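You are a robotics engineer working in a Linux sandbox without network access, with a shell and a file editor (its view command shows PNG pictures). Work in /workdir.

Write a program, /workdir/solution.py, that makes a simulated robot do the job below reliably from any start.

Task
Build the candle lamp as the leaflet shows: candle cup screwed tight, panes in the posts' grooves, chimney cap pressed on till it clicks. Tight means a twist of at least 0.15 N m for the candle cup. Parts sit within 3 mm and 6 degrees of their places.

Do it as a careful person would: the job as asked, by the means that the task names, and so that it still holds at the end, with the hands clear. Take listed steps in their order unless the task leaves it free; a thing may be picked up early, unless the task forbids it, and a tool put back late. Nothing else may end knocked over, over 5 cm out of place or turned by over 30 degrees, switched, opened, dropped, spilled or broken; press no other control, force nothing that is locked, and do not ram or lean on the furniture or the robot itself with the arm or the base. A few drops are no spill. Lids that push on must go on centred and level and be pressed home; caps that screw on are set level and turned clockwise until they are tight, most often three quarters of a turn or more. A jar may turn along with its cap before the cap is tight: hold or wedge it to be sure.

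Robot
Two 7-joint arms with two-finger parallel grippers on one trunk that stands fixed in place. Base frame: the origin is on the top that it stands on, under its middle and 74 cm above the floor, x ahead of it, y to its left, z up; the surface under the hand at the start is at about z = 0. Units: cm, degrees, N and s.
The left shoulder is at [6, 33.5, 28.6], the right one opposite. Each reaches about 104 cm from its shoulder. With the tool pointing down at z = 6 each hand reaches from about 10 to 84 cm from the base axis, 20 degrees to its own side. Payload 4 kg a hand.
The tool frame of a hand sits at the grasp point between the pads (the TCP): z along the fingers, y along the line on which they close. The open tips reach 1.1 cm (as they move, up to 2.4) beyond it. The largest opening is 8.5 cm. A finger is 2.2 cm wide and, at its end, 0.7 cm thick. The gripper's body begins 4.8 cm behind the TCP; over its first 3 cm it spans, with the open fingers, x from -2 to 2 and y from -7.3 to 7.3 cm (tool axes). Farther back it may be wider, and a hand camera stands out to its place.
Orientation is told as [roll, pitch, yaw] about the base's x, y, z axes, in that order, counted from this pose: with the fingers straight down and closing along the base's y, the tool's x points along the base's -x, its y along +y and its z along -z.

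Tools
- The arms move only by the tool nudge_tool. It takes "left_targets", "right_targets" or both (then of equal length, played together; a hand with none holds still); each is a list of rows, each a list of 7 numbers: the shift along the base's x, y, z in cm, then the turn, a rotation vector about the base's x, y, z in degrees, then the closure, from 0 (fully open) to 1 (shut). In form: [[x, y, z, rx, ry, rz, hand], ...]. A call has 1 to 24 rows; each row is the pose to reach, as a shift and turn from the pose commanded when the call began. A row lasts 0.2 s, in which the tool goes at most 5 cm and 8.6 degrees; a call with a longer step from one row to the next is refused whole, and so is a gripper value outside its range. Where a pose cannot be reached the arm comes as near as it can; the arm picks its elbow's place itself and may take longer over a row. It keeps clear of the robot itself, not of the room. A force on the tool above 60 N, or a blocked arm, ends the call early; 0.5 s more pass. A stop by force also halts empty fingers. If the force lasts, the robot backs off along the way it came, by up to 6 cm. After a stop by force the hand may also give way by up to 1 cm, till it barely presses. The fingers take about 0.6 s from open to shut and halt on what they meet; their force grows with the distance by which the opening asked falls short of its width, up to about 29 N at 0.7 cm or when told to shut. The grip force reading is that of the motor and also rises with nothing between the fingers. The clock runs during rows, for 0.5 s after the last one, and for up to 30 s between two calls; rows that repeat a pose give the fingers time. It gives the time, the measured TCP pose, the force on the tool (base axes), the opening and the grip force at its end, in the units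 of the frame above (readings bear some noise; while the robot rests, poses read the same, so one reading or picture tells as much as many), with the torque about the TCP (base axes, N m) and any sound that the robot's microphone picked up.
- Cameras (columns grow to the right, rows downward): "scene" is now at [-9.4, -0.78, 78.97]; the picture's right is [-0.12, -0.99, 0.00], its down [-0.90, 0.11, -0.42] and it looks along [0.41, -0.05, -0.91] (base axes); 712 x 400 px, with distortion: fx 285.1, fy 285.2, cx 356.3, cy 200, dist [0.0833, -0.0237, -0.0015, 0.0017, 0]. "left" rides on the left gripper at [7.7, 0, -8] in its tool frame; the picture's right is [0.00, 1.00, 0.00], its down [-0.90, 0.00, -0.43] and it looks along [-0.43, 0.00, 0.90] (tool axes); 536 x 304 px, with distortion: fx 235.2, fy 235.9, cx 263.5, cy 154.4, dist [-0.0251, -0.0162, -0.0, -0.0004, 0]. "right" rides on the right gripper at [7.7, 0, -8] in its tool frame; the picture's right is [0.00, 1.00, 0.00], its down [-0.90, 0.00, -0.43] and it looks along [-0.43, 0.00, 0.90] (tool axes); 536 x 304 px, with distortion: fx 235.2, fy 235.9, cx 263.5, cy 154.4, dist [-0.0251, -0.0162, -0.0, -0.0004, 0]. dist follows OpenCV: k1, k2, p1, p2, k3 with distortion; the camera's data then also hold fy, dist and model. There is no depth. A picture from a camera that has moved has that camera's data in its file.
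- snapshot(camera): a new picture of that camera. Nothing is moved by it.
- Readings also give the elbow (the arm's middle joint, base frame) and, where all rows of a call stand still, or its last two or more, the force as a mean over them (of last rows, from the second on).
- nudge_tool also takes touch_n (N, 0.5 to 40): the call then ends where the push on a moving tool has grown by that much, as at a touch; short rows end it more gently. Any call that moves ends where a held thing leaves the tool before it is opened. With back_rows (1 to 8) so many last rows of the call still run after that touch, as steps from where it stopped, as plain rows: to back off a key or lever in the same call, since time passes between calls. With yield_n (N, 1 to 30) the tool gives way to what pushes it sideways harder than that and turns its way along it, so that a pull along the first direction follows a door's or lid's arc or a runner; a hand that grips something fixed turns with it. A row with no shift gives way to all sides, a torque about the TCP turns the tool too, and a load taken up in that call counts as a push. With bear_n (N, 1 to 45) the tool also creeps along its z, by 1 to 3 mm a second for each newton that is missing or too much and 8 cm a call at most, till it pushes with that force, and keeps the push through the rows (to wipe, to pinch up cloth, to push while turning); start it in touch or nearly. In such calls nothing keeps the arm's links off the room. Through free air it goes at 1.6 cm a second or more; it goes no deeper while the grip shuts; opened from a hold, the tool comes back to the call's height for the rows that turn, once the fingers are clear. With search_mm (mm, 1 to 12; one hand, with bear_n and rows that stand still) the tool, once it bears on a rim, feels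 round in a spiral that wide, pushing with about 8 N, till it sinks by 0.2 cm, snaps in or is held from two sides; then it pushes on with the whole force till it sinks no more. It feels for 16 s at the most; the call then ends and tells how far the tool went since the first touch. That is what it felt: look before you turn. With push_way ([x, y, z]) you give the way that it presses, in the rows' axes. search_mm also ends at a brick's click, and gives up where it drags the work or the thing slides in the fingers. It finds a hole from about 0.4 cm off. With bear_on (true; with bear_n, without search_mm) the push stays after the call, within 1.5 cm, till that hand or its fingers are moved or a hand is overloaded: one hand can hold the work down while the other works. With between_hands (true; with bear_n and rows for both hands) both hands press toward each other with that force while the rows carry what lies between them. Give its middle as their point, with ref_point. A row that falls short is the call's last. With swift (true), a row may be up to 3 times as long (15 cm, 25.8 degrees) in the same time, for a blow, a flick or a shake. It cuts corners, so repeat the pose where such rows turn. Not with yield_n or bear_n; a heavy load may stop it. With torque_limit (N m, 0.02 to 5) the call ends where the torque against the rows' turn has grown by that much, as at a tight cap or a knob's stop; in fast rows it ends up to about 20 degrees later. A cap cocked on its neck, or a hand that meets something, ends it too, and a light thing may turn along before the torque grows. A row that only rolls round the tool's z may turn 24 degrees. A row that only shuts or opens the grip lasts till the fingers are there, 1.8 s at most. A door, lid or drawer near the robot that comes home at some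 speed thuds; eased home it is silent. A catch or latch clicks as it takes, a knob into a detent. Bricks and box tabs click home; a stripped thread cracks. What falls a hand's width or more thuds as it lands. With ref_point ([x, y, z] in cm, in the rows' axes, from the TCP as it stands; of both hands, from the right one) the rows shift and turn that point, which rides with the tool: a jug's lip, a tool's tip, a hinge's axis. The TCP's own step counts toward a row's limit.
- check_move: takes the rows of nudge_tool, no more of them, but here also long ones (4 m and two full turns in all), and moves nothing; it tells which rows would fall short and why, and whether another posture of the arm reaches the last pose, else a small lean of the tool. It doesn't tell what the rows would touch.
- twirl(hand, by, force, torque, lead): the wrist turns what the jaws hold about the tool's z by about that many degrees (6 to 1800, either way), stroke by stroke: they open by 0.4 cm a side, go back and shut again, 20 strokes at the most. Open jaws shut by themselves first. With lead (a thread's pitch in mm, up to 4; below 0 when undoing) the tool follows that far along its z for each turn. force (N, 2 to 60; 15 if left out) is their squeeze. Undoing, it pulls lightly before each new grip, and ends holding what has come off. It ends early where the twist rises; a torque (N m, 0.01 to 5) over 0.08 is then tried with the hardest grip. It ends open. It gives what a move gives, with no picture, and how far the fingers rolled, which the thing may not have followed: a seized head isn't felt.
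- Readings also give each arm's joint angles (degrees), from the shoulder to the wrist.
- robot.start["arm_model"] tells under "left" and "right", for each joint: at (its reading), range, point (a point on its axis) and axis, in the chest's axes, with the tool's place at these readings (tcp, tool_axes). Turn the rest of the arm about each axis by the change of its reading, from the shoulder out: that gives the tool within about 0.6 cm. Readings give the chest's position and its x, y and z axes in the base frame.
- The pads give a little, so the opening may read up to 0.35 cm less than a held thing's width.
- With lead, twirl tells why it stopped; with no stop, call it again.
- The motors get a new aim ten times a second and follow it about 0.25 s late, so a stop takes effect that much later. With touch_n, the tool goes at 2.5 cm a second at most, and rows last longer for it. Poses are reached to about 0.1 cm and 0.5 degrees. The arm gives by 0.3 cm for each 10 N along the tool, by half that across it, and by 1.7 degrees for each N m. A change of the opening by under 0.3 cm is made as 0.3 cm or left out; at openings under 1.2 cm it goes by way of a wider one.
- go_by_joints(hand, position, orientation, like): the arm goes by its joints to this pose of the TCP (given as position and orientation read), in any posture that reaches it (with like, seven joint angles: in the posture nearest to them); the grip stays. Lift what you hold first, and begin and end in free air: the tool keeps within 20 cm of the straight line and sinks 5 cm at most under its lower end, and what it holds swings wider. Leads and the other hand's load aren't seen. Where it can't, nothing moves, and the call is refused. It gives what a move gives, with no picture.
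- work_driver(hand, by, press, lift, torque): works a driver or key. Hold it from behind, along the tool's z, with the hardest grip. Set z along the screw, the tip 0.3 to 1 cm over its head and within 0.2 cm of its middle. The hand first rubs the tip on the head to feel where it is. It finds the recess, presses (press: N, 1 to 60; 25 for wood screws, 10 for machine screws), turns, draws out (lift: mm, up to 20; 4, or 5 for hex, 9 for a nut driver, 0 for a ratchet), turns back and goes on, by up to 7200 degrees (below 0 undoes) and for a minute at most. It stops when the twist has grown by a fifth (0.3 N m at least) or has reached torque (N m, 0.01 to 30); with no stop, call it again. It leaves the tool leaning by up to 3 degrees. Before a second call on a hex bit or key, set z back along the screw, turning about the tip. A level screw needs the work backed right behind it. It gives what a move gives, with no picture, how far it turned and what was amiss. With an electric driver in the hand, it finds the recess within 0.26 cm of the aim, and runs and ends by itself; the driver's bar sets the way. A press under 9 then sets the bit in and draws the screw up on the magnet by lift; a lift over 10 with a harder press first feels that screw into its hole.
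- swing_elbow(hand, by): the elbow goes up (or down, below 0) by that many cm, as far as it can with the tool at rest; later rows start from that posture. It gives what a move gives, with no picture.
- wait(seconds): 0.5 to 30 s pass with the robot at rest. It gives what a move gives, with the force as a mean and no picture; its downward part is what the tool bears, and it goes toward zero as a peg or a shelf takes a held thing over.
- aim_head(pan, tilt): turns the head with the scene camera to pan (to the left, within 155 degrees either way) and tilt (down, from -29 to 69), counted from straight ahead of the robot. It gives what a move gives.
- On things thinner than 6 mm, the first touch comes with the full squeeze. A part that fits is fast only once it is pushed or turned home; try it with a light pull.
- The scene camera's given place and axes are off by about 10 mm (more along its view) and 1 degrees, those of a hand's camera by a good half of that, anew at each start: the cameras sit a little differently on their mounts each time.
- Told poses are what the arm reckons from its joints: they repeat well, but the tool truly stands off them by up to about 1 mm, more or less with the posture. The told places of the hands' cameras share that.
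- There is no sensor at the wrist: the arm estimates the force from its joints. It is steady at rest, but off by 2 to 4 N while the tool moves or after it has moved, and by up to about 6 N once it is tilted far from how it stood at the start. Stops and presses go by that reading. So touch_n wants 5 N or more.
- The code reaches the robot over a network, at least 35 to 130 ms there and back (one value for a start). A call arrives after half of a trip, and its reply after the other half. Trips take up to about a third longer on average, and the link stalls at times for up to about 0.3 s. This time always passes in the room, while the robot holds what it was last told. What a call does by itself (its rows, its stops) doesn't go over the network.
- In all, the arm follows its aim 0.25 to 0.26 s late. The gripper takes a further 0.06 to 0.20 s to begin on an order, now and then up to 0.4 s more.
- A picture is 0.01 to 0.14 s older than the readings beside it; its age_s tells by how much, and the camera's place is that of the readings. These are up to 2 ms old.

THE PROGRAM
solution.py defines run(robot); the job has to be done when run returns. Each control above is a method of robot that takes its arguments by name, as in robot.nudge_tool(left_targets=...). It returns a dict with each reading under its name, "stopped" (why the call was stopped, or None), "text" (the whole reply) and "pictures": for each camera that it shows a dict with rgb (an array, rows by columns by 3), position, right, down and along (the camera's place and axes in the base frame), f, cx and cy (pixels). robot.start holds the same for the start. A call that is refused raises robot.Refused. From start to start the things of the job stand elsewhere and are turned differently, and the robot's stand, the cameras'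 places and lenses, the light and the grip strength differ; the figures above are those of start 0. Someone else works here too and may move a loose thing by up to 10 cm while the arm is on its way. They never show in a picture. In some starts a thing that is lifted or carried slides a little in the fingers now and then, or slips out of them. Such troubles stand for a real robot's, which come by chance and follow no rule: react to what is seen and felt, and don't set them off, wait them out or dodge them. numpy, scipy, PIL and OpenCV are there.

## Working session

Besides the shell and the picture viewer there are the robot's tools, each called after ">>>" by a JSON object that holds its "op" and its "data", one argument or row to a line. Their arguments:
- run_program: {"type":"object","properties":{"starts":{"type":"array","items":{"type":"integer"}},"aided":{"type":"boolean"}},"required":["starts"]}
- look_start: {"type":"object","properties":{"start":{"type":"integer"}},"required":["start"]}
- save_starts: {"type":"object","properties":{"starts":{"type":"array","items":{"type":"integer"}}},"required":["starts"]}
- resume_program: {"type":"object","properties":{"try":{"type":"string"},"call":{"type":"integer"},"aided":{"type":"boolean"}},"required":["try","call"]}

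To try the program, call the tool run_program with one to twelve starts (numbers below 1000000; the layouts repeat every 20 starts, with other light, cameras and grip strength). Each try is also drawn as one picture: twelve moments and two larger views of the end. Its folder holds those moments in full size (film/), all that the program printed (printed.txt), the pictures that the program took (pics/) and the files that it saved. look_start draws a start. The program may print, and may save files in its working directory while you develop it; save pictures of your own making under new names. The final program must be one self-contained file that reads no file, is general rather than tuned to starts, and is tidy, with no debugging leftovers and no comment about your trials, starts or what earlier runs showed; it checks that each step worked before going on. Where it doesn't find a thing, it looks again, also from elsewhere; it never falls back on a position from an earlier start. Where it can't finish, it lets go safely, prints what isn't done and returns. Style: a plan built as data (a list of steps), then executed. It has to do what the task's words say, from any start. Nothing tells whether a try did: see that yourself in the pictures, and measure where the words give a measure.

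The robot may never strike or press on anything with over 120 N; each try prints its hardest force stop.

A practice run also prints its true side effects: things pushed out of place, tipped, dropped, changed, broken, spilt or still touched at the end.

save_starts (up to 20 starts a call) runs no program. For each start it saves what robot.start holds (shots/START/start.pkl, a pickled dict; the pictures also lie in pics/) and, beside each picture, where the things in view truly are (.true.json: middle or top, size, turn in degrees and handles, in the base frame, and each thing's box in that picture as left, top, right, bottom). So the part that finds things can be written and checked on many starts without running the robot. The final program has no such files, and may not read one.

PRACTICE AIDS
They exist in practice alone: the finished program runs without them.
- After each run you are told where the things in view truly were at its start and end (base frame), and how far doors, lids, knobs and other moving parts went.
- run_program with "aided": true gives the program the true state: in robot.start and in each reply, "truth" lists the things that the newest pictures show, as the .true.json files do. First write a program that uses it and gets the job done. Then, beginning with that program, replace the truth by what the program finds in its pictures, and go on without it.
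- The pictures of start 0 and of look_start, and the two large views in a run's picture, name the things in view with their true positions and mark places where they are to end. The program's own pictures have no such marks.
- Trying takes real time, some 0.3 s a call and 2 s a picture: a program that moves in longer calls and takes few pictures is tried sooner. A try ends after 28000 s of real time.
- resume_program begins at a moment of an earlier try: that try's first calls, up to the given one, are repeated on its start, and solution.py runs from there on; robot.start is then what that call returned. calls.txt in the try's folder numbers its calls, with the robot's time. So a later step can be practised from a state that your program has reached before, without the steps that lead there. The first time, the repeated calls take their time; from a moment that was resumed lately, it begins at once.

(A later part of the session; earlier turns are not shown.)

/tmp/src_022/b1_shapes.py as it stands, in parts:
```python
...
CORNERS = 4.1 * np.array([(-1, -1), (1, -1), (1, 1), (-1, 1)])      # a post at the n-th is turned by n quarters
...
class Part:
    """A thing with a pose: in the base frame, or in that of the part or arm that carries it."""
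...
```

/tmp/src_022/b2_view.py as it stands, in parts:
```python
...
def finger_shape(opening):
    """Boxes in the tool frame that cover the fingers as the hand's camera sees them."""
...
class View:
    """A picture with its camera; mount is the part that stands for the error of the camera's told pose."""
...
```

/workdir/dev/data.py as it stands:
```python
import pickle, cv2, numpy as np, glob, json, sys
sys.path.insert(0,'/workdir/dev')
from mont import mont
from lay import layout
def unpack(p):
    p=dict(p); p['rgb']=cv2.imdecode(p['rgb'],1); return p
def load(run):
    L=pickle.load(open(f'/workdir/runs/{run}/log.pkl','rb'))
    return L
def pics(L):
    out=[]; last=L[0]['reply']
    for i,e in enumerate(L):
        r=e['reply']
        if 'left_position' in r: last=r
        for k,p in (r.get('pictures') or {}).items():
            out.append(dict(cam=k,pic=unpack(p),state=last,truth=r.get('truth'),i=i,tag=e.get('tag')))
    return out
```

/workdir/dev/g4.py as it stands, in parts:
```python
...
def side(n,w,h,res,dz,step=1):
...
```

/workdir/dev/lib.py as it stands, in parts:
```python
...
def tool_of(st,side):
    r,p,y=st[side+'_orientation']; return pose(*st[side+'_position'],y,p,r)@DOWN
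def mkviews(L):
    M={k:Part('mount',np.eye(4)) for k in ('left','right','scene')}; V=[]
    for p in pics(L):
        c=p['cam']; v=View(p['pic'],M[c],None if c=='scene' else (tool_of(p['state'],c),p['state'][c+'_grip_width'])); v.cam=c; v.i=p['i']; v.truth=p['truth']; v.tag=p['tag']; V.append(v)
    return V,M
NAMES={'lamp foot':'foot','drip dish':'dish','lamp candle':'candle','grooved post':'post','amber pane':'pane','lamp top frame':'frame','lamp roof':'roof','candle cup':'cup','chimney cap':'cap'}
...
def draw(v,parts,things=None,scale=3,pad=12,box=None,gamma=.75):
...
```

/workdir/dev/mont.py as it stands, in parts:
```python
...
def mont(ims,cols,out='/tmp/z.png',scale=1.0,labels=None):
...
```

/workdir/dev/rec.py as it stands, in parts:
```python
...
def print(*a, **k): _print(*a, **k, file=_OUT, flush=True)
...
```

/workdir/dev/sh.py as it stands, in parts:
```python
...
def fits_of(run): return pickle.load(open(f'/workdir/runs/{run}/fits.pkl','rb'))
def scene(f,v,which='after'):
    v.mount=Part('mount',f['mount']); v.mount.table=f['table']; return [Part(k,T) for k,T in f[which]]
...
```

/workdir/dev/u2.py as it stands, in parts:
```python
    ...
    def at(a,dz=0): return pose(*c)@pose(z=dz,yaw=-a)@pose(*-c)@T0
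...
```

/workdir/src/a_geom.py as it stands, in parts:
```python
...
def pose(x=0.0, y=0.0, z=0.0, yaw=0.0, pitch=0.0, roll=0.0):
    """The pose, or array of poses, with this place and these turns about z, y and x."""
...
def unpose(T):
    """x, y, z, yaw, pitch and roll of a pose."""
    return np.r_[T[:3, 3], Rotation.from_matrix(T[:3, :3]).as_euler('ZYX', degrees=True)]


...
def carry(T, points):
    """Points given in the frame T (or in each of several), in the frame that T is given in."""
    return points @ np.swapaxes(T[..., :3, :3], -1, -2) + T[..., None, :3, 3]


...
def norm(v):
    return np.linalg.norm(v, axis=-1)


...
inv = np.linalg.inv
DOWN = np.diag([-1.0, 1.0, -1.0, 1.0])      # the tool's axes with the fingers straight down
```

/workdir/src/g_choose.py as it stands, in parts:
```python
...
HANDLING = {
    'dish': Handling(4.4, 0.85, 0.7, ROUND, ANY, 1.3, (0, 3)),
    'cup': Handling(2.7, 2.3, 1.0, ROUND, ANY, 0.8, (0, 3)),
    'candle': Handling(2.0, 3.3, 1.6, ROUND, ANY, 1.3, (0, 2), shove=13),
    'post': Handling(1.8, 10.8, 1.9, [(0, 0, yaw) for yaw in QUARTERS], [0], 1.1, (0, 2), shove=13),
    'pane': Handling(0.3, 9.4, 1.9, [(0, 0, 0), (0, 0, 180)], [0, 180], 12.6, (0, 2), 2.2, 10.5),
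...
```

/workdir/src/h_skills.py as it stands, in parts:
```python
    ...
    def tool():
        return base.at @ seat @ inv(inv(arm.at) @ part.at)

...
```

View /tmp/z.png

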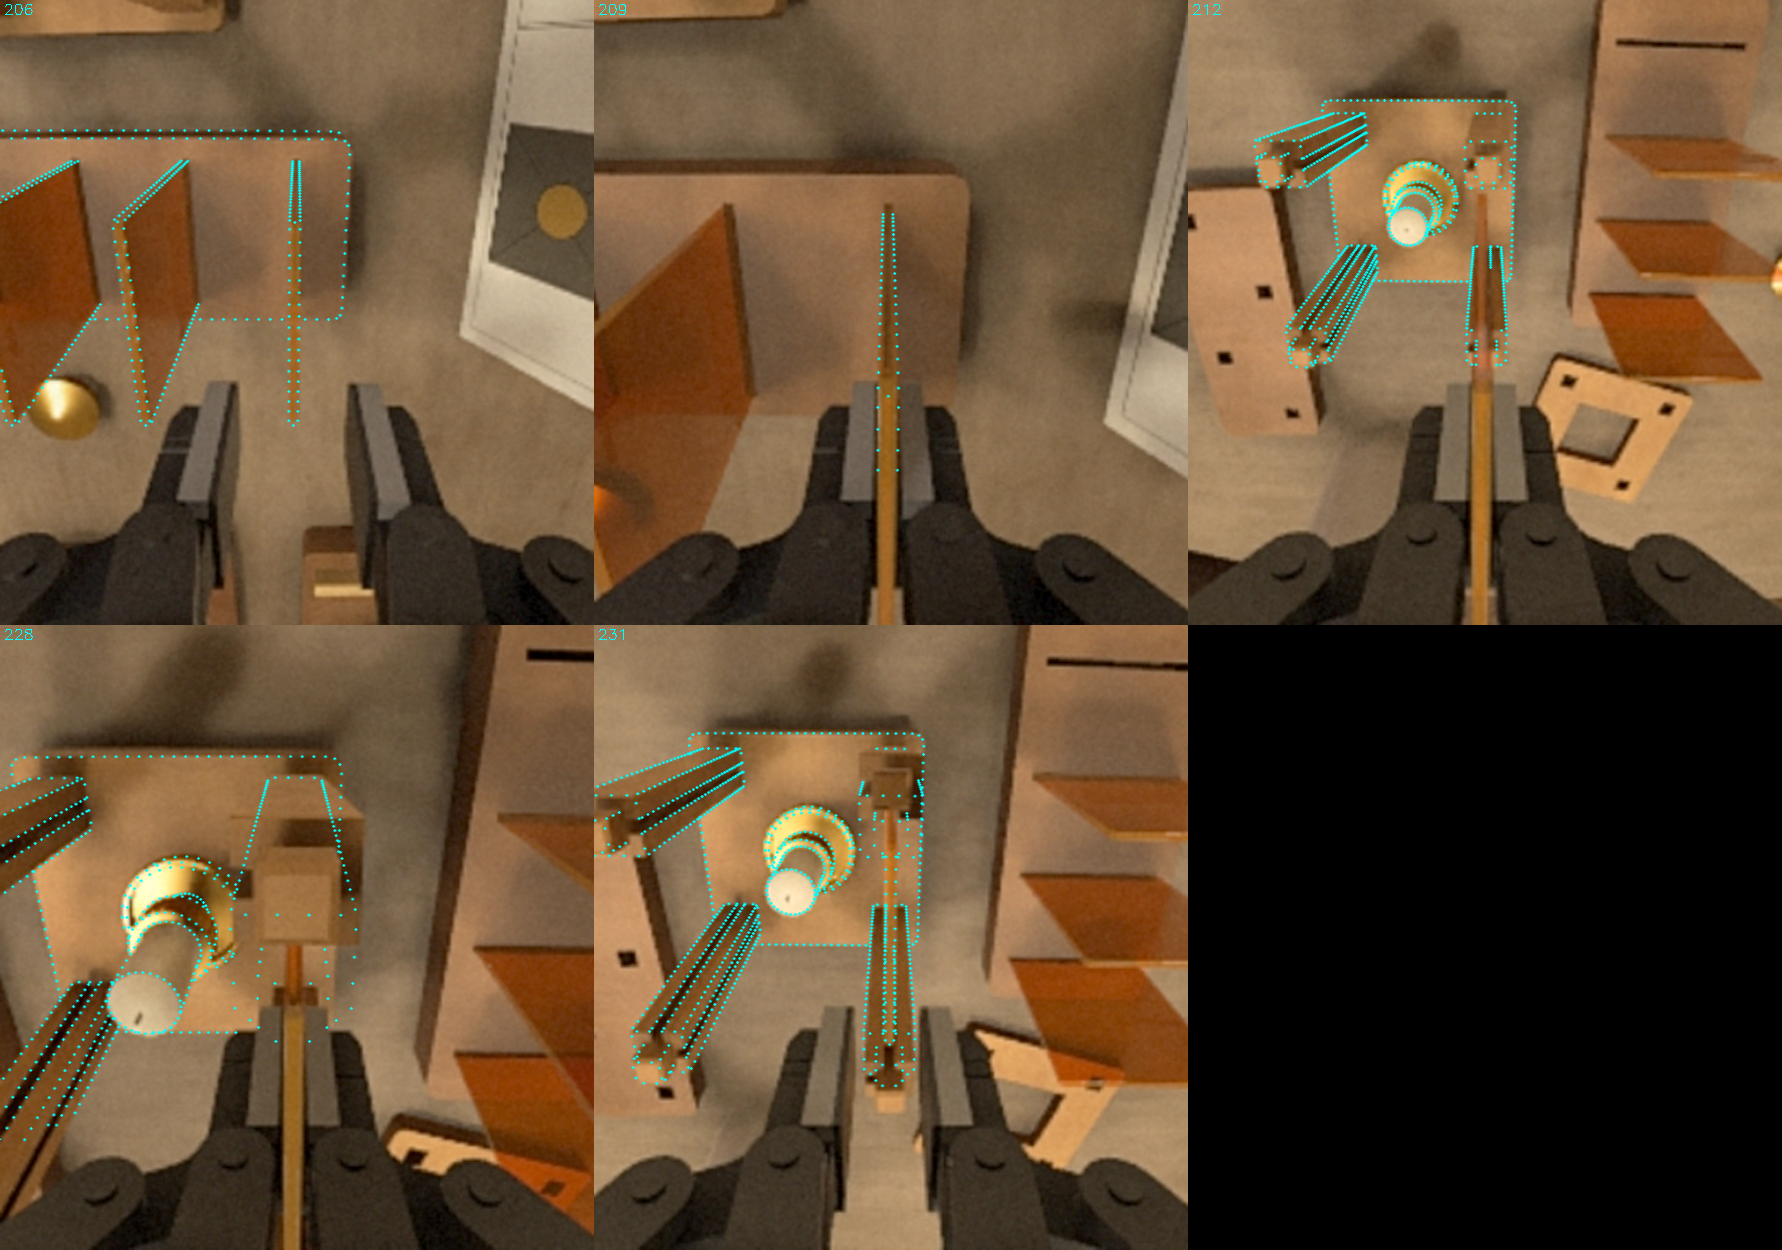

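```bash
cd /workdir/dev && cat > hb.py <<'E'
"""held post/pane against the truth, in tool axes"""
from sh import *
for d in sorted(sum((glob.glob(f'/workdir/runs/{r}_start*') for r in sys.argv[2:]),[])):
    run=d.split('/')[-1]; L=load(run); F=fits_of(run); kind=sys.argv[1]; seen=set()
    last={}; st=L[0]['reply']
    for i,e in enumerate(L):
        if 'left_position' in e['reply']: st=e['reply']
        last[i]=st
    for f in F:
        if not f['tag'].startswith(kind): continue
        e=L[f['call']]; side=e['args']['camera']; st=last[f['call']]; T=tool_of(st,side)
        if abs(st[side+'_grip_width']-HANDLING[kind].width)>.15 or not e['reply'].get('truth'): continue
        o=''
        for w in ('before','after'):
            P=[Part(k,A) for k,A in f[w] if k==kind]; p=min(P,key=lambda p:norm(carry(p.at,np.array([[0,0,10.]]))[0]-T[:3,3]))
            mid=carry(p.at,np.array([[0,0,6.85 if kind=='post' else 5.65]]))[0]
            C=[t for t in e['reply']['truth'] if NAMES.get(t['name'])==kind]
            if not C: continue
            t=min(C,key=lambda t:norm(mid-t['centre'])); Y=pose(yaw=unpose(T@DOWN)[3])[:3,:3]
            o+=f"  {w[0]} {(t['centre']-mid)@Y}"
            if f['free']!=['level']: 
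                foot=[Part(k,A) for k,A in f['after'] if k=='foot'][0]; tf=[t for t in e['reply']['truth'] if t['name']=='lamp foot']
                o+=f" foot {((tf[0]['centre']-foot.at[:3,3])@Y)[:2] if tf else ''}"; break
        print(run[4:],f['tag'][:6],f['call'],side[0],f['free'][0][:5],f"{f['share']:.2f}",'lean %.0f'%unpose(T@DOWN)[4],o,'tilt',t['tilt'])
E
python3 hb.py post 024 | grep -E "start(32|39|35|31)" | cut -c1-150
```

```text
start31 post 1 283 r level 0.48 lean 0   b [-0.1   0.02  0.05]  a [-0.03  0.02  0.05] tilt 0
start31 post 1 287 r foot 0.66 lean -0   b [ 0.06 -0.01 -0.03] foot [-0.05 -0.06] tilt 0
start31 post 1 292 r foot 0.68 lean -0   b [ 0.03 -0.04  0.04] foot [-0.01 -0.08] tilt 0
start31 post 2 300 r level 0.68 lean -8   b [-0.06  0.01  0.05]  a [-0.14 -0.03  0.05] tilt 1
start31 post 2 303 r foot 0.66 lean -8   b [-0.04 -0.06 -2.36] foot [-0.12  0.  ] tilt 0
start31 post 2 307 r foot 0.69 lean -8   b [0.18 0.01 1.51] foot [-0.06 -0.  ] tilt 3
start32 post 1 173 l level 0.67 lean 0   b [-0.06 -0.05  0.05]  a [-0.17 -0.05  0.05] tilt 0
start32 post 1 176 l foot 0.74 lean -0   b [-0.09  0.05 -0.85] foot [ 0.11 -0.08] tilt 0
start32 post 1 195 l foot 0.73 lean -0   b [-0.08  0.   -0.79] foot [ 0.05 -0.02] tilt 0
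start32 post 1 212 l foot 0.75 lean -0   b [-0.07 -0.01 -0.79] foot [ 0.06 -0.03] tilt 0
start32 post 2 220 l level 0.65 lean -0   b [-0.05 -0.06  0.05]  a [-0.12 -0.06  0.05] tilt 0
start32 post 2 223 l foot 0.71 lean -0   b [-0.09  0.04 -0.1 ] foot [0.02 0.  ] tilt 0
start32 post 2 242 l foot 0.71 lean -0   b [-0.1   0.01 -0.12] foot [0.03 0.03] tilt 1
start32 post 2 246 l foot 0.70 lean -0   b [-0.07 -0.02 -0.06] foot [ 0.01 -0.03] tilt 1
start32 post 3 254 l level 0.60 lean -0   b [0.09 0.04 0.05]  a [0.03 0.08 0.05] tilt 0
start32 post 3 257 l foot 0.70 lean -0   b [ 0.07 -0.03 -0.  ] foot [-0.14 -0.04] tilt 1
start32 post 3 269 l foot 0.73 lean 0   b [0.02 0.05 0.06] foot [-0.13 -0.03] tilt 1
start32 post 4 277 l level 0.54 lean 0   b [-0.07 -0.09  0.05]  a [-0.16 -0.08  0.05] tilt 1
start32 post 4 281 l foot 0.67 lean -0   b [-0.2   0.04  0.03] foot [0.04 0.11] tilt 0
start32 post 4 300 l foot 0.66 lean -0   b [-0.22  0.11  0.03] foot [0.05 0.14] tilt 0
start32 post 4 319 l foot 0.67 lean 0   b [-0.13  0.07 -0.04] foot [0.02 0.06] tilt 1
start32 post 4 338 l foot 0.69 lean -0   b [-0.19  0.08 -0.06] foot [-0.01  0.08] tilt 1
start32 post 4 357 l foot 0.67 lean 0   b [-0.25  0.1  -0.01] foot [0.   0.08] tilt 1
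start32 post 4 376 l foot 0.66 lean 0   b [-0.2   0.1  -0.03] foot [-0.01  0.11] tilt 2
start32 post 4 396 l post  0.77 lean -0   b [-0.18 -0.    0.02] foot [ 0.03 -0.11] tilt 1
start32 post 4 415 l post  0.76 lean -0   b [-0.18  0.01 -0.  ] foot [ 0.03 -0.11] tilt 1
start32 post 4 431 l post  0.75 lean -0   b [-0.17 -0.    0.05] foot [ 0.03 -0.11] tilt 1
start32 post 4 440 l level 0.52 lean -0   b [0.01 0.04 0.05]  a [-0.02  0.09  0.05] tilt 0
start32 post 4 444 l foot 0.68 lean -0   b [ 0.   -0.01 -0.05] foot [-0.06 -0.13] tilt 0
start32 post 4 463 l foot 0.70 lean -0   b [0.09 0.02 0.04] foot [-0.14 -0.06] tilt 1
start32 post 4 482 l foot 0.68 lean -0   b [ 0.08 -0.02  0.05] foot [-0.13 -0.09] tilt 2
start32 post 4 501 l foot 0.68 lean -0   b [ 0.15 -0.1   0.09] foot [-0.14 -0.11] tilt 2
start32 post 4 520 l foot 0.69 lean -0   b [ 0.15 -0.06  0.02] foot [-0.12 -0.12] tilt 2
start32 post 4 539 l foot 0.69 lean -0   b [ 0.08 -0.03  0.06] foot [-0.12 -0.04] tilt 2
start32 post 4 559 l post  0.87 lean -0   b [0.11 0.07 0.02] foot [0.12 0.06] tilt 2
start32 post 4 578 l post  0.82 lean -0   b [ 0.04  0.1  -0.01] foot [0.12 0.06] tilt 2
start32 post 4 590 l post  0.80 lean -0   b [0.08 0.1  0.07] foot [0.12 0.06] tilt 2
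start32 post 4 599 l level 0.61 lean -0   b [-0.17 -0.04  0.05]  a [-0.18  0.03  0.05] tilt 0
start32 post 4 603 l foot 0.60 lean -0   b [-0.04  0.12 -0.04] foot [ 0.01 -0.01] tilt 0
start32 post 4 620 l foot 0.63 lean -0   b [-0.03  0.12  0.02] foot [ 0.04 -0.01] tilt 1
start35 post 1 171 l level 0.69 lean 0   b [-0.04 -0.07  0.05]  a [-0.12 -0.03  0.05] tilt 0
start35 post 1 174 l foot 0.37 lean 0   b [-0.1   0.01 -0.03] foot [0.03 0.02] tilt 0
start35 post 1 183 l foot 0.51 lean 0   b [-0.15  0.05  0.69] foot [0.02 0.08] tilt 1
start35 post 2 192 l level 0.69 lean 0   b [-0.02 -0.03  0.05]  a [ 0.09 -0.01  0.05] tilt 0
start35 post 2 195 l foot 0.43 lean 0   b [ 0.1  -0.05 -0.04] foot [ 0.09 -0.23] tilt 0
start35 post 2 200 l foot 0.46 lean 1   b [0.16 0.05 0.61] foot [ 0.1  -0.23] tilt 1
start35 post 3 208 l level 0.61 lean 0   b [ 0.01 -0.03  0.05]  a [-0.04  0.01  0.05] tilt 0
start35 post 3 211 l foot 0.42 lean 0   b [-0.09  0.03 -0.02] foot [-0.33 -0.01] tilt 0
start35 post 3 216 l foot 0.45 lean 1   b [ 0.03 -0.04  1.09] foot [-0.46 -0.12] tilt 0
start35 post 4 224 l level 0.63 lean 0   b [-0.    0.01  0.05]  a [-0.04  0.03  0.05] tilt 0
start35 post 4 228 l foot 0.46 lean 0   b [-0.06  0.01  0.06] foot [0.08 0.18] tilt 0
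start35 post 4 233 l foot 0.48 lean -0   b [-0.1   0.09  1.33] foot [0.07 0.22] tilt 0
start39 post 1 128 l level 0.63 lean -0   b [-0.16  0.09  0.05]  a [-0.13  0.09  0.05] tilt 0
start39 post 1 131 l foot 0.64 lean -0   b [-0.12  0.02  0.06] foot [-0.02  0.  ] tilt 0
start39 post 1 136 l foot 0.63 lean -1   b [-0.16 -0.01  0.04] foot [-0.05 -0.02] tilt 0
start39 post 2 144 l level 0.53 lean -0   b [-0.04  0.03  0.05]  a [-0.02  0.09  0.05] tilt 0
start39 post 2 147 l foot 0.69 lean -0   b [-0.03  0.06  0.04] foot [ 0.01 -0.05] tilt 0
start39 post 2 151 l foot 0.67 lean -0   b [0.   0.13 0.04] foot [ 0.01 -0.06] tilt 0
start39 post 3 159 l level 0.67 lean -0   b [0.04 0.03 0.05]  a [-0.04  0.05  0.05] tilt 0
start39 post 3 162 l foot 0.63 lean -0   b [-0.07  0.01 -0.03] foot [-0.02 -0.06] tilt 0
start39 post 3 176 l foot 0.65 lean -0   b [ 0.02 -0.02  0.75] foot [ 0.   -0.03] tilt 0
start39 post 3 187 l foot 0.63 lean -0   b [-0.01 -0.04  0.67] foot [-0.    0.01] tilt 1
start39 post 3 200 l foot 0.64 lean -0   b [-0.01  0.    0.76] foot [0.01 0.02] tilt 1
start39 post 3 213 l foot 0.66 lean -0   b [0.03 0.   0.77] foot [-0.01 -0.  ] tilt 0
start39 post 3 225 l foot 0.65 lean -0   b [-0.02  0.02  0.76] foot [-0.01 -0.04] tilt 0
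start39 post 3 238 l post  0.56 lean -0   b [-0.02  0.01  0.72] foot [-0.   -0.04] tilt 0
start39 post 3 250 l post  0.56 lean -0   b [0.02 0.04 0.83] foot [-0.   -0.04] tilt 0
start39 post 3 261 l post  0.56 lean -0   b [-0.03  0.01  0.74] foot [-0.   -0.04] tilt 0
start39 post 3 272 l post  0.55 lean -0   b [0.03 0.   0.75] foot [-0.   -0.04] tilt 0
start39 post 3 283 l post  0.57 lean -0   b [0.   0.06 0.73] foot [-0.   -0.04] tilt 0
start39 post 3 295 l post  0.57 lean -0   b [-0.02  0.07  0.74] foot [-0.   -0.04] tilt 0
start39 post 3 312 l level 0.61 lean -0   b [0.07 0.01 0.05]  a [0.12 0.03 0.05] tilt 0
start39 post 3 315 l foot 0.66 lean -0   b [0.09 0.03 0.06] foot [-0.07  0.04] tilt 1
start39 post 3 320 l foot 0.68 lean -0   b [-0.01  0.01  0.4 ] foot [-0.03  0.04] tilt 1
start39 post 4 329 l level 0.64 lean -8   b [-0.03  0.06  0.05]  a [-0.17  0.08  0.05] tilt 0
start39 post 4 332 l foot 0.64 lean -8   b [-0.14  0.04  0.04] foot [-0.02 -0.05] tilt 0
start39 post 4 337 l foot 0.64 lean -8   b [-0.1   0.01  0.08] foot [-0.02 -0.04] tilt 1
```

```bash
cd /workdir/dev && python3 hb.py pane 022 024 | grep level | cut -c1-150
```

```text
start0 pane 1 229 l level 0.72 lean 0   b [-0.08  0.09  0.05]  a [-0.05  0.08  0.05] tilt 1
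start0 pane 2 250 r level 0.53 lean 0   b [0.05 0.11 0.05]  a [-0.08  0.15  0.05] tilt 1
start0 pane 3 270 l level 0.67 lean 0   b [-0.05  0.09  0.05]  a [0.02 0.1  0.05] tilt 1
start0 pane 4 292 l level 0.74 lean 0   b [-0.06  0.12  0.05]  a [0.05 0.1  0.05] tilt 1
start13 pane 1 239 r level 0.66 lean 0   b [0.02 0.   0.05]  a [ 0.13 -0.    0.05] tilt 0
start13 pane 2 257 r level 0.63 lean 0   b [-0.12 -0.06  0.05]  a [-0.08 -0.03  0.05] tilt 1
start13 pane 3 275 r level 0.63 lean 0   b [-0.09 -0.07  0.05]  a [-0.06 -0.07  0.05] tilt 1
start13 pane 4 293 r level 0.75 lean 0   b [-0.1  -0.04  0.05]  a [0.   0.   0.05] tilt 2
start19 pane 1 257 l level 0.57 lean 0   b [-0.05  0.03  0.05]  a [ 0.02 -0.05  0.05] tilt 1
start19 pane 2 275 l level 0.59 lean 0   b [ 0.04 -0.03  0.05]  a [ 0.07 -0.02  0.05] tilt 1
start19 pane 3 293 l level 0.55 lean 0   b [ 0.04 -0.03  0.05]  a [ 0.06 -0.04  0.05] tilt 1
start19 pane 4 312 r level 0.87 lean 24   b [-0.1   0.09  0.05]  a [-0.04  0.11  0.05] tilt 1
start2 pane 1 380 r level 0.50 lean -32   b [-0.06  0.03  0.05]  a [-0.13  0.07  0.05] tilt 1
start2 pane 2 402 l level 0.64 lean -0   b [0.1  0.   0.05]  a [0.11 0.03 0.05] tilt 1
start2 pane 3 420 l level 0.70 lean -0   b [ 0.09 -0.02  0.05]  a [-0.01 -0.01  0.05] tilt 1
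start2 pane 4 438 l level 0.66 lean -0   b [0.05 0.02 0.05]  a [0.06 0.05 0.05] tilt 2
start4 pane 1 197 l level 0.85 lean -8   b [0.02 0.01 0.05]  a [-0.18 -0.01  0.05] tilt 1
start4 pane 2 216 l level 0.74 lean 0   b [ 0.03 -0.02  0.05]  a [ 0.02 -0.03  0.05] tilt 1
start4 pane 3 234 l level 0.65 lean -0   b [0.01 0.01 0.05]  a [ 0.05 -0.02  0.05] tilt 1
start4 pane 4 252 l level 0.64 lean -0   b [0.03 0.06 0.05]  a [0.03 0.03 0.05] tilt 1
start6 pane 1 244 l level 0.54 lean 0   b [-0.06 -0.04  0.05]  a [ 0.06 -0.06  0.05] tilt 1
start6 pane 2 266 l level 0.47 lean -0   b [0.02 0.01 0.05]  a [ 0.11 -0.02  0.05] tilt 1
start6 pane 3 284 l level 0.53 lean -0   b [-0.01  0.05  0.05]  a [0.06 0.01 0.05] tilt 1
start6 pane 4 302 l level 0.50 lean 0   b [-0.05 -0.02  0.05]  a [ 0.02 -0.04  0.05] tilt 1
start8 pane 1 206 l level 0.69 lean 0   b [-0.05  0.05  0.05]  a [-0.24  0.01  0.05] tilt 1
start8 pane 2 226 r level 0.59 lean -16   b [0.04 0.06 0.05]  a [-0.25  0.06  0.05] tilt 1
start8 pane 3 245 l level 0.74 lean 0   b [-0.03  0.05  0.05]  a [-0.22  0.05  0.05] tilt 1
start8 pane 4 263 l level 0.77 lean 0   b [-0.16  0.02  0.05]  a [-0.29  0.    0.05] tilt 1
start27 pane 1 256 r level 0.61 lean -16   b [-0.08 -0.    0.05]  a [-0.16  0.01  0.05] tilt 1
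start29 pane 1 225 r level 0.54 lean -8   b [0.04 0.06 0.05]  a [-0.19  0.09  0.05] tilt 2
start29 pane 2 245 l level 0.55 lean -0   b [-0.17  0.04  0.05]  a [-0.01  0.02  0.05] tilt 1
start29 pane 3 266 l level 0.49 lean -0   b [-0.05  0.09  0.05]  a [0.07 0.07 0.05] tilt 1
start29 pane 4 284 l level 0.43 lean -0   b [-0.06  0.02  0.05]  a [-0.02 -0.06  0.05] tilt 0
start30 pane 1 209 r level 0.67 lean 0   b [ 0.06 -0.02  0.05]  a [-0.16 -0.08  0.05] tilt 1
start30 pane 2 236 r level 0.79 lean 0   b [-0.07  0.03  0.05]  a [-0.22 -0.03  0.05] tilt 1
start30 pane 3 288 r level 0.76 lean 0   b [-0.08  0.08  0.05]  a [-0.24  0.03  0.05] tilt 2
start30 pane 3 400 r level 0.67 lean -24   b [-0.11  0.08  0.05]  a [-0.38  0.02  0.05] tilt 1
start30 pane 3 490 r level 0.75 lean 0   b [-0.1   0.08  0.05]  a [-0.44  0.04  0.05] tilt 1
start30 pane 3 681 r level 0.73 lean -24   b [0.89 0.06 0.65]  a [1.03 0.05 0.65] tilt 14
start30 pane 3 781 r level 0.46 lean 0   b [-0.78 -0.04  0.65]  a [-0.54 -0.13  0.65] tilt 14
start32 pane 1 629 r level 0.62 lean -16   b [-0.13  0.07  0.05]  a [-0.28  0.17  0.05] tilt 1
start32 pane 2 658 l level 0.50 lean -0   b [0.   0.   0.05]  a [ 0.01 -0.02  0.05] tilt 1
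start32 pane 3 676 l level 0.47 lean -0   b [ 0.01 -0.03  0.05]  a [ 0.02 -0.03  0.05] tilt 1
start32 pane 4 694 l level 0.49 lean -0   b [ 0.07 -0.02  0.05]  a [ 0.09 -0.04  0.05] tilt 1
start36 pane 1 216 l level 0.74 lean -0   b [0.04 0.03 0.05]  a [0.08 0.04 0.05] tilt 1
start36 pane 2 234 l level 0.83 lean 0   b [0.05 0.01 0.05]  a [0.12 0.03 0.05] tilt 1
start36 pane 3 252 l level 0.69 lean 0   b [0.08 0.   0.05]  a [0.09 0.03 0.05] tilt 1
start36 pane 4 270 l level 0.70 lean 0   b [0.06 0.02 0.05]  a [-0.18  0.01  0.05] tilt 1
start37 pane 1 192 l level 0.57 lean -0   b [-0.04  0.01  0.05]  a [ 0.   -0.02  0.05] tilt 1
start37 pane 2 211 l level 0.56 lean -0   b [-0.02 -0.01  0.05]  a [-0.03 -0.    0.05] tilt 1
start37 pane 3 229 l level 0.57 lean -0   b [ 0.02 -0.02  0.05]  a [ 0.01 -0.02  0.05] tilt 1
start37 pane 4 247 l level 0.58 lean -0   b [-0.02  0.05  0.05]  a [0.02 0.03 0.05] tilt 1
start39 pane 1 346 l level 0.51 lean 0   b [-0.08  0.01  0.05]  a [-0.22  0.05  0.05] tilt 1
start39 pane 2 364 l level 0.54 lean -0   b [0.06 0.02 0.05]  a [0.09 0.04 0.05] tilt 2
start39 pane 3 382 l level 0.59 lean -0   b [-0.03  0.    0.05]  a [0.08 0.04 0.05] tilt 2
start39 pane 4 400 l level 0.49 lean -24   b [-0.01 -0.01  0.05]  a [0.11 0.01 0.05] tilt 2
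```

```bash
cd /workdir/dev && cat > hz.py <<'E'
"""hz.py kind scale cols run:call ... : zoom on the held part with its overlay"""
from sh import *
kind=sys.argv[1]; ims=[]
for a in sys.argv[4:]:
    run,call=a.split(':'); call=int(call); L=load(run); v=next(v for v in mkviews(L)[0] if v.i==call); f=[f for f in fits_of(run) if f['call']==call][-1]
    P=scene(f,v); p=min([p for p in P if p.kind==kind],key=lambda p:norm(carry(p.at,np.array([[0,0,10.]]))[0]-v.hand[0][:3,3]))
    s=float(sys.argv[2]); box=(215,60,315,304)
    ims+=[draw(v,[p],P,scale=s,box=box,gamma=.7)]
    im=cv2.resize(np.ascontiguousarray(v.rgb[box[1]:box[3],box[0]:box[2]]),None,fx=s,fy=s,interpolation=cv2.INTER_CUBIC); ims.append((255*(im/255.)**.7).astype(np.uint8))
mont(ims,int(sys.argv[3]))
E
python3 hz.py post 2.4 8 024_start31:287 024_start31:303 024_start32:176 024_start32:281 024_start32:501 024_start39:176 024_start35:174 024_start39:332
```

```text
(no output)
```

View /tmp/z.png

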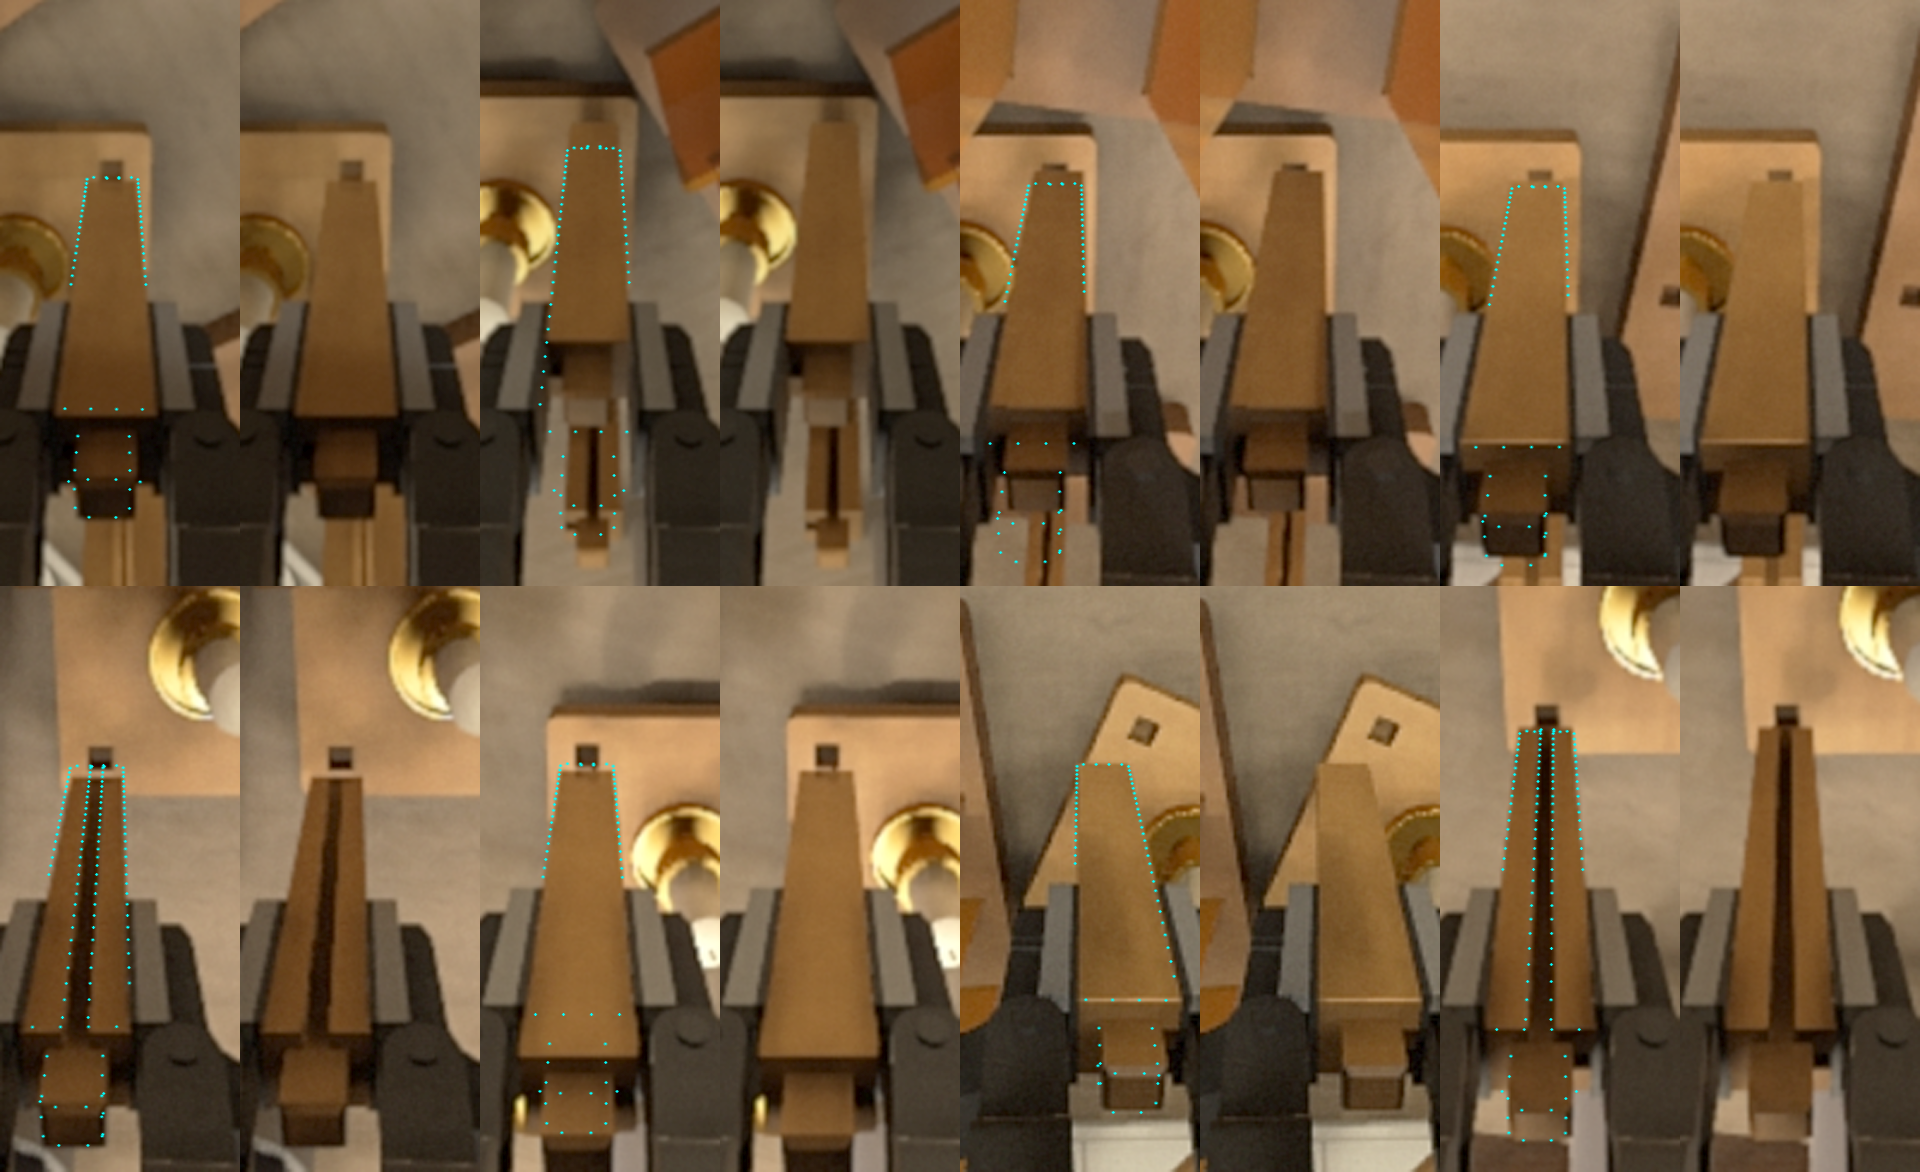

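```bash
cd /workdir/dev && cat > hp.py <<'E'
"""collect peeks with held post / pane, and the tool pose at which the part then went in"""
from sh import *
out=[]
for d in sorted(sum((glob.glob(f'/workdir/runs/{r}_start*') for r in sys.argv[1:]),[])):
    run=d.split('/')[-1]
    try: L=load(run); F=fits_of(run)
    except Exception: continue
    V={v.i:v for v in mkviews(L)[0]}
    for kind in ('post','pane','candle','cup','roof'):
      tagged=lambda f: f['tag'].startswith({'candle':'candle in','cup':'candle cup on'}.get(kind,kind))
      G=[f for f in F if tagged(f) and abs(V[f['call']].hand[1]-HANDLING[kind].width)<.15]
      held=None
      for f in G:
        v=V[f['call']]; side=v.cam
        if f['free']==['level']: held=f; continue
        if f['free']!=['foot'] or held is None: continue
        P=scene(f,v); k=held['moved'][0]; foot=[p for p in P if p.kind=='foot'][0]
        if P[k].at[2,3]<{'post':2.5,'pane':10,'candle':5,'cup':3.3,'roof':14.5}[kind]: continue
        # the next opening or picture
        ends=[]; j=f['call']+1
        while L[j]['kind']!='snapshot' and abs(L[j]['reply'][side+'_grip_width']-v.hand[1])<.3: ends.append(tool_of(L[j]['reply'],side)); j+=1
        j2=j+(L[j]['kind']=='snapshot'); opened=L[j2]['kind']=='nudge_tool' and L[j2]['reply'][side+'_grip_width']>v.hand[1]+.6
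        t=[t for t in v.truth or [] if NAMES.get(t['name'])==kind]; mid=carry(P[k].at,np.array([[0,0,6.]]))[0]
        t=min(t,key=lambda t:norm(mid-t['centre'])) if t else None
        seated=False
        if opened and ends:
            j3=next(i for i in range(j2,len(L)) if L[i]['kind']=='snapshot'); tt=[t for t in L[j3]['reply'].get('truth') or [] if NAMES.get(t['name'])==kind and norm(np.array(t['centre'][:2])-mid[:2])<1]
            seated=bool(tt) and tt[0]['centre'][2]<{'post':7.9,'pane':7.8,'candle':6.4,'cup':4.1,'roof':17.3}[kind]
        hv=V[held['call']]
        out.append(dict(run=run,kind=kind,tag=f['tag'],call=f['call'],view=v,state=f['after'],k=k,mount=f['mount'],table=f['table'],end=ends[-1] if seated else None,truth=t,
             hview=hv,hbefore=held['before'],hafter=held['after']))
for o in out:
    for w in ('view','hview'): v=o[w]; o[w]=dict(rgb=v.rgb,hand=v.hand,lens=v.lens,bend=v.bend,told=v.told) if isinstance(v,View) else v
pickle.dump(out,open('/tmp/peeks.pkl','wb')); print(len(out),{k:(sum(o['kind']==k for o in out),sum(o['kind']==k and o['end'] is not None for o in out)) for k in ('post','pane','candle','cup','roof')})
E
python3 hp.py 021 022 023 024; ls ../runs | tail -32 | tr '\n' ' '
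```

```text
020_start1 020_start3 020_start5 020_start7 021_start1 021_start3 021_start5 021_start7 022_start0 022_start10 022_start13 022_start19 022_start2 022_start4 022_start6 022_start8 023_start2 024_start23 024_start27 024_start29 024_start30 024_start31 024_start32 024_start34 024_start35 024_start36 024_start37 024_start38 024_start39 025_start31 026_start29 026_start32 Traceback (most recent call last):
  File "/workdir/dev/hp.py", line 21, in <module>
    while L[j]['kind']!='snapshot' and abs(L[j]['reply'][side+'_grip_width']-v.hand[1])<.3: ends.append(tool_of(L[j]['reply'],side)); j+=1
          ~^^^
IndexError: list index out of range
```

```bash
cd /workdir/dev && sed -i "s/        while L\[j\]\['kind'\]!='snapshot' and/        if not any(e['kind']=='snapshot' for e in L[j:]): continue\n        while L[j]['kind']!='snapshot' and/; s/j2=j+(L\[j\]\['kind'\]=='snapshot'); opened=/j2=min(len(L)-1,j+(L[j]['kind']=='snapshot')); opened=/" hp.py && python3 hp.py 021 022 024 && cat > he.py <<'E'
from lib import *
O=pickle.load(open('/tmp/peeks.pkl','rb'))
def view_of(o,w='view'):
    d=o[w]; v=View.__new__(View); v.__dict__.update(d); v.mount=Part('mount',o['mount']); v.mount.table=o['table']; v.fingers=[Part('fingers',d['hand'][0],shape=finger_shape(d['hand'][1]))]; return v
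class Tool: pass
def setup(o,use_held):
    v=view_of(o); P=[Part(k,T) for k,T in o['state']]; p=P[o['k']]; tool=Part('tool',v.hand[0]); 
    rel=inv(v.hand[0])@p.at
    if not use_held: rel=rel@inv(o['hafter'][o['k']][1])@o['hbefore'][o['k']][1]
    h=HANDLING[p.kind].height; A=v.hand[0]@rel@pose(z=h); pinch=Part('pinch',inv(v.hand[0])@pose(*A[:3,3],unpose(v.hand[0]@DOWN)[3]),tool)
    p.parent,p.local=pinch,inv(pinch.at)@v.hand[0]@rel
    return v,P,p,pinch,tool
def residual(o,P,p,tool):
    foot=[q for q in P if q.kind=='foot'][0]; b=(o['end']@inv(tool.at)@p.at)[:3,3]
    S={'post':np.c_[CORNERS,np.zeros(4)],'pane':np.array([[0,4.1,0],[0,-4.1,0],[4.1,0,0],[-4.1,0,0]])}.get(p.kind,np.zeros((1,3)))
    S=carry(foot.at,S); r=b-S[norm((S-b)[:,:2]).argmin()]; return r@pose(yaw=unpose(tool.at@DOWN)[3])[:3,:3]
def stats(R): R=np.array(R); return 'n %d mean %s sd %s p90 %s'%(len(R),R.mean(0).round(3).tolist(),R.std(0).round(3).tolist(),np.percentile(abs(R-np.median(R,0)),90,0).round(2).tolist())
if __name__=='__main__':
  for kind in ('post','pane','candle','cup','roof'):
    for use in (1,0):
        R=[]
        for o in O:
            if o['kind']==kind and o['end'] is not None: v,P,p,pinch,tool=setup(o,use); R.append(residual(o,P,p,tool))
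        print(kind,use,stats(R))
E
python3 he.py
```

```text
298 {'post': (119, 78), 'pane': (104, 63), 'candle': (30, 23), 'cup': (25, 24), 'roof': (20, 0)}
post 1 n 78 mean [-0.002, -0.013, 0.943] sd [0.05, 0.047, 0.143] p90 [0.08, 0.07, 0.21]
post 0 n 78 mean [-0.024, -0.004, 0.943] sd [0.063, 0.041, 0.143] p90 [0.1, 0.07, 0.21]
pane 1 n 63 mean [-0.011, -0.007, 2.095] sd [0.055, 0.048, 0.224] p90 [0.09, 0.07, 0.48]
pane 0 n 63 mean [-0.005, -0.012, 2.095] sd [0.094, 0.048, 0.224] p90 [0.15, 0.08, 0.48]
candle 1 n 23 mean [0.031, 0.014, 3.797] sd [0.044, 0.057, 0.017] p90 [0.07, 0.09, 0.03]
candle 0 n 23 mean [-0.009, 0.014, 3.797] sd [0.055, 0.057, 0.017] p90 [0.1, 0.09, 0.03]
cup 1 n 24 mean [0.016, 0.009, 2.488] sd [0.045, 0.028, 0.018] p90 [0.06, 0.05, 0.03]
cup 0 n 24 mean [-0.014, 0.007, 2.488] sd [0.047, 0.044, 0.018] p90 [0.09, 0.08, 0.03]/workdir/dev/he.py:17: RuntimeWarning: Mean of empty slice.
  def stats(R): R=np.array(R); return 'n %d mean %s sd %s p90 %s'%(len(R),R.mean(0).round(3).tolist(),R.std(0).round(3).tolist(),np.percentile(abs(R-np.median(R,0)),90,0).round(2).tolist())
numpy/_core/_methods.py:144: RuntimeWarning: invalid value encountered in scalar divide
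  ret = ret.dtype.type(ret / rcount)
numpy/_core/_methods.py:222: RuntimeWarning: Degrees of freedom <= 0 for slice
  ret = _var(a, axis=axis, dtype=dtype, out=out, ddof=ddof,
numpy/_core/_methods.py:180: RuntimeWarning: invalid value encountered in divide
  arrmean = um.true_divide(arrmean, div, out=arrmean,
numpy/_core/_methods.py:214: RuntimeWarning: invalid value encountered in scalar divide
  ret = ret.dtype.type(ret / rcount)
numpy/_core/fromnumeric.py:3860: RuntimeWarning: Mean of empty slice.
  return _methods._mean(a, axis=axis, dtype=dtype,
Traceback (most recent call last):
  File "/workdir/dev/he.py", line 24, in <module>
    print(kind,use,stats(R))
                   ~~~~~^^^
  File "/workdir/dev/he.py", line 17, in stats
    def stats(R): R=np.array(R); return 'n %d mean %s sd %s p90 %s'%(len(R),R.mean(0).round(3).tolist(),R.std(0).round(3).tolist(),np.percentile(abs(R-np.median(R,0)),90,0).round(2).tolist())
                                                                                                                                   ~~~~~~~~~~~~~^^^^^^^^^^^^^^^^^^^^^^^^^^^^
IndexError: index -1 is out of bounds for axis 0 with size 0
```

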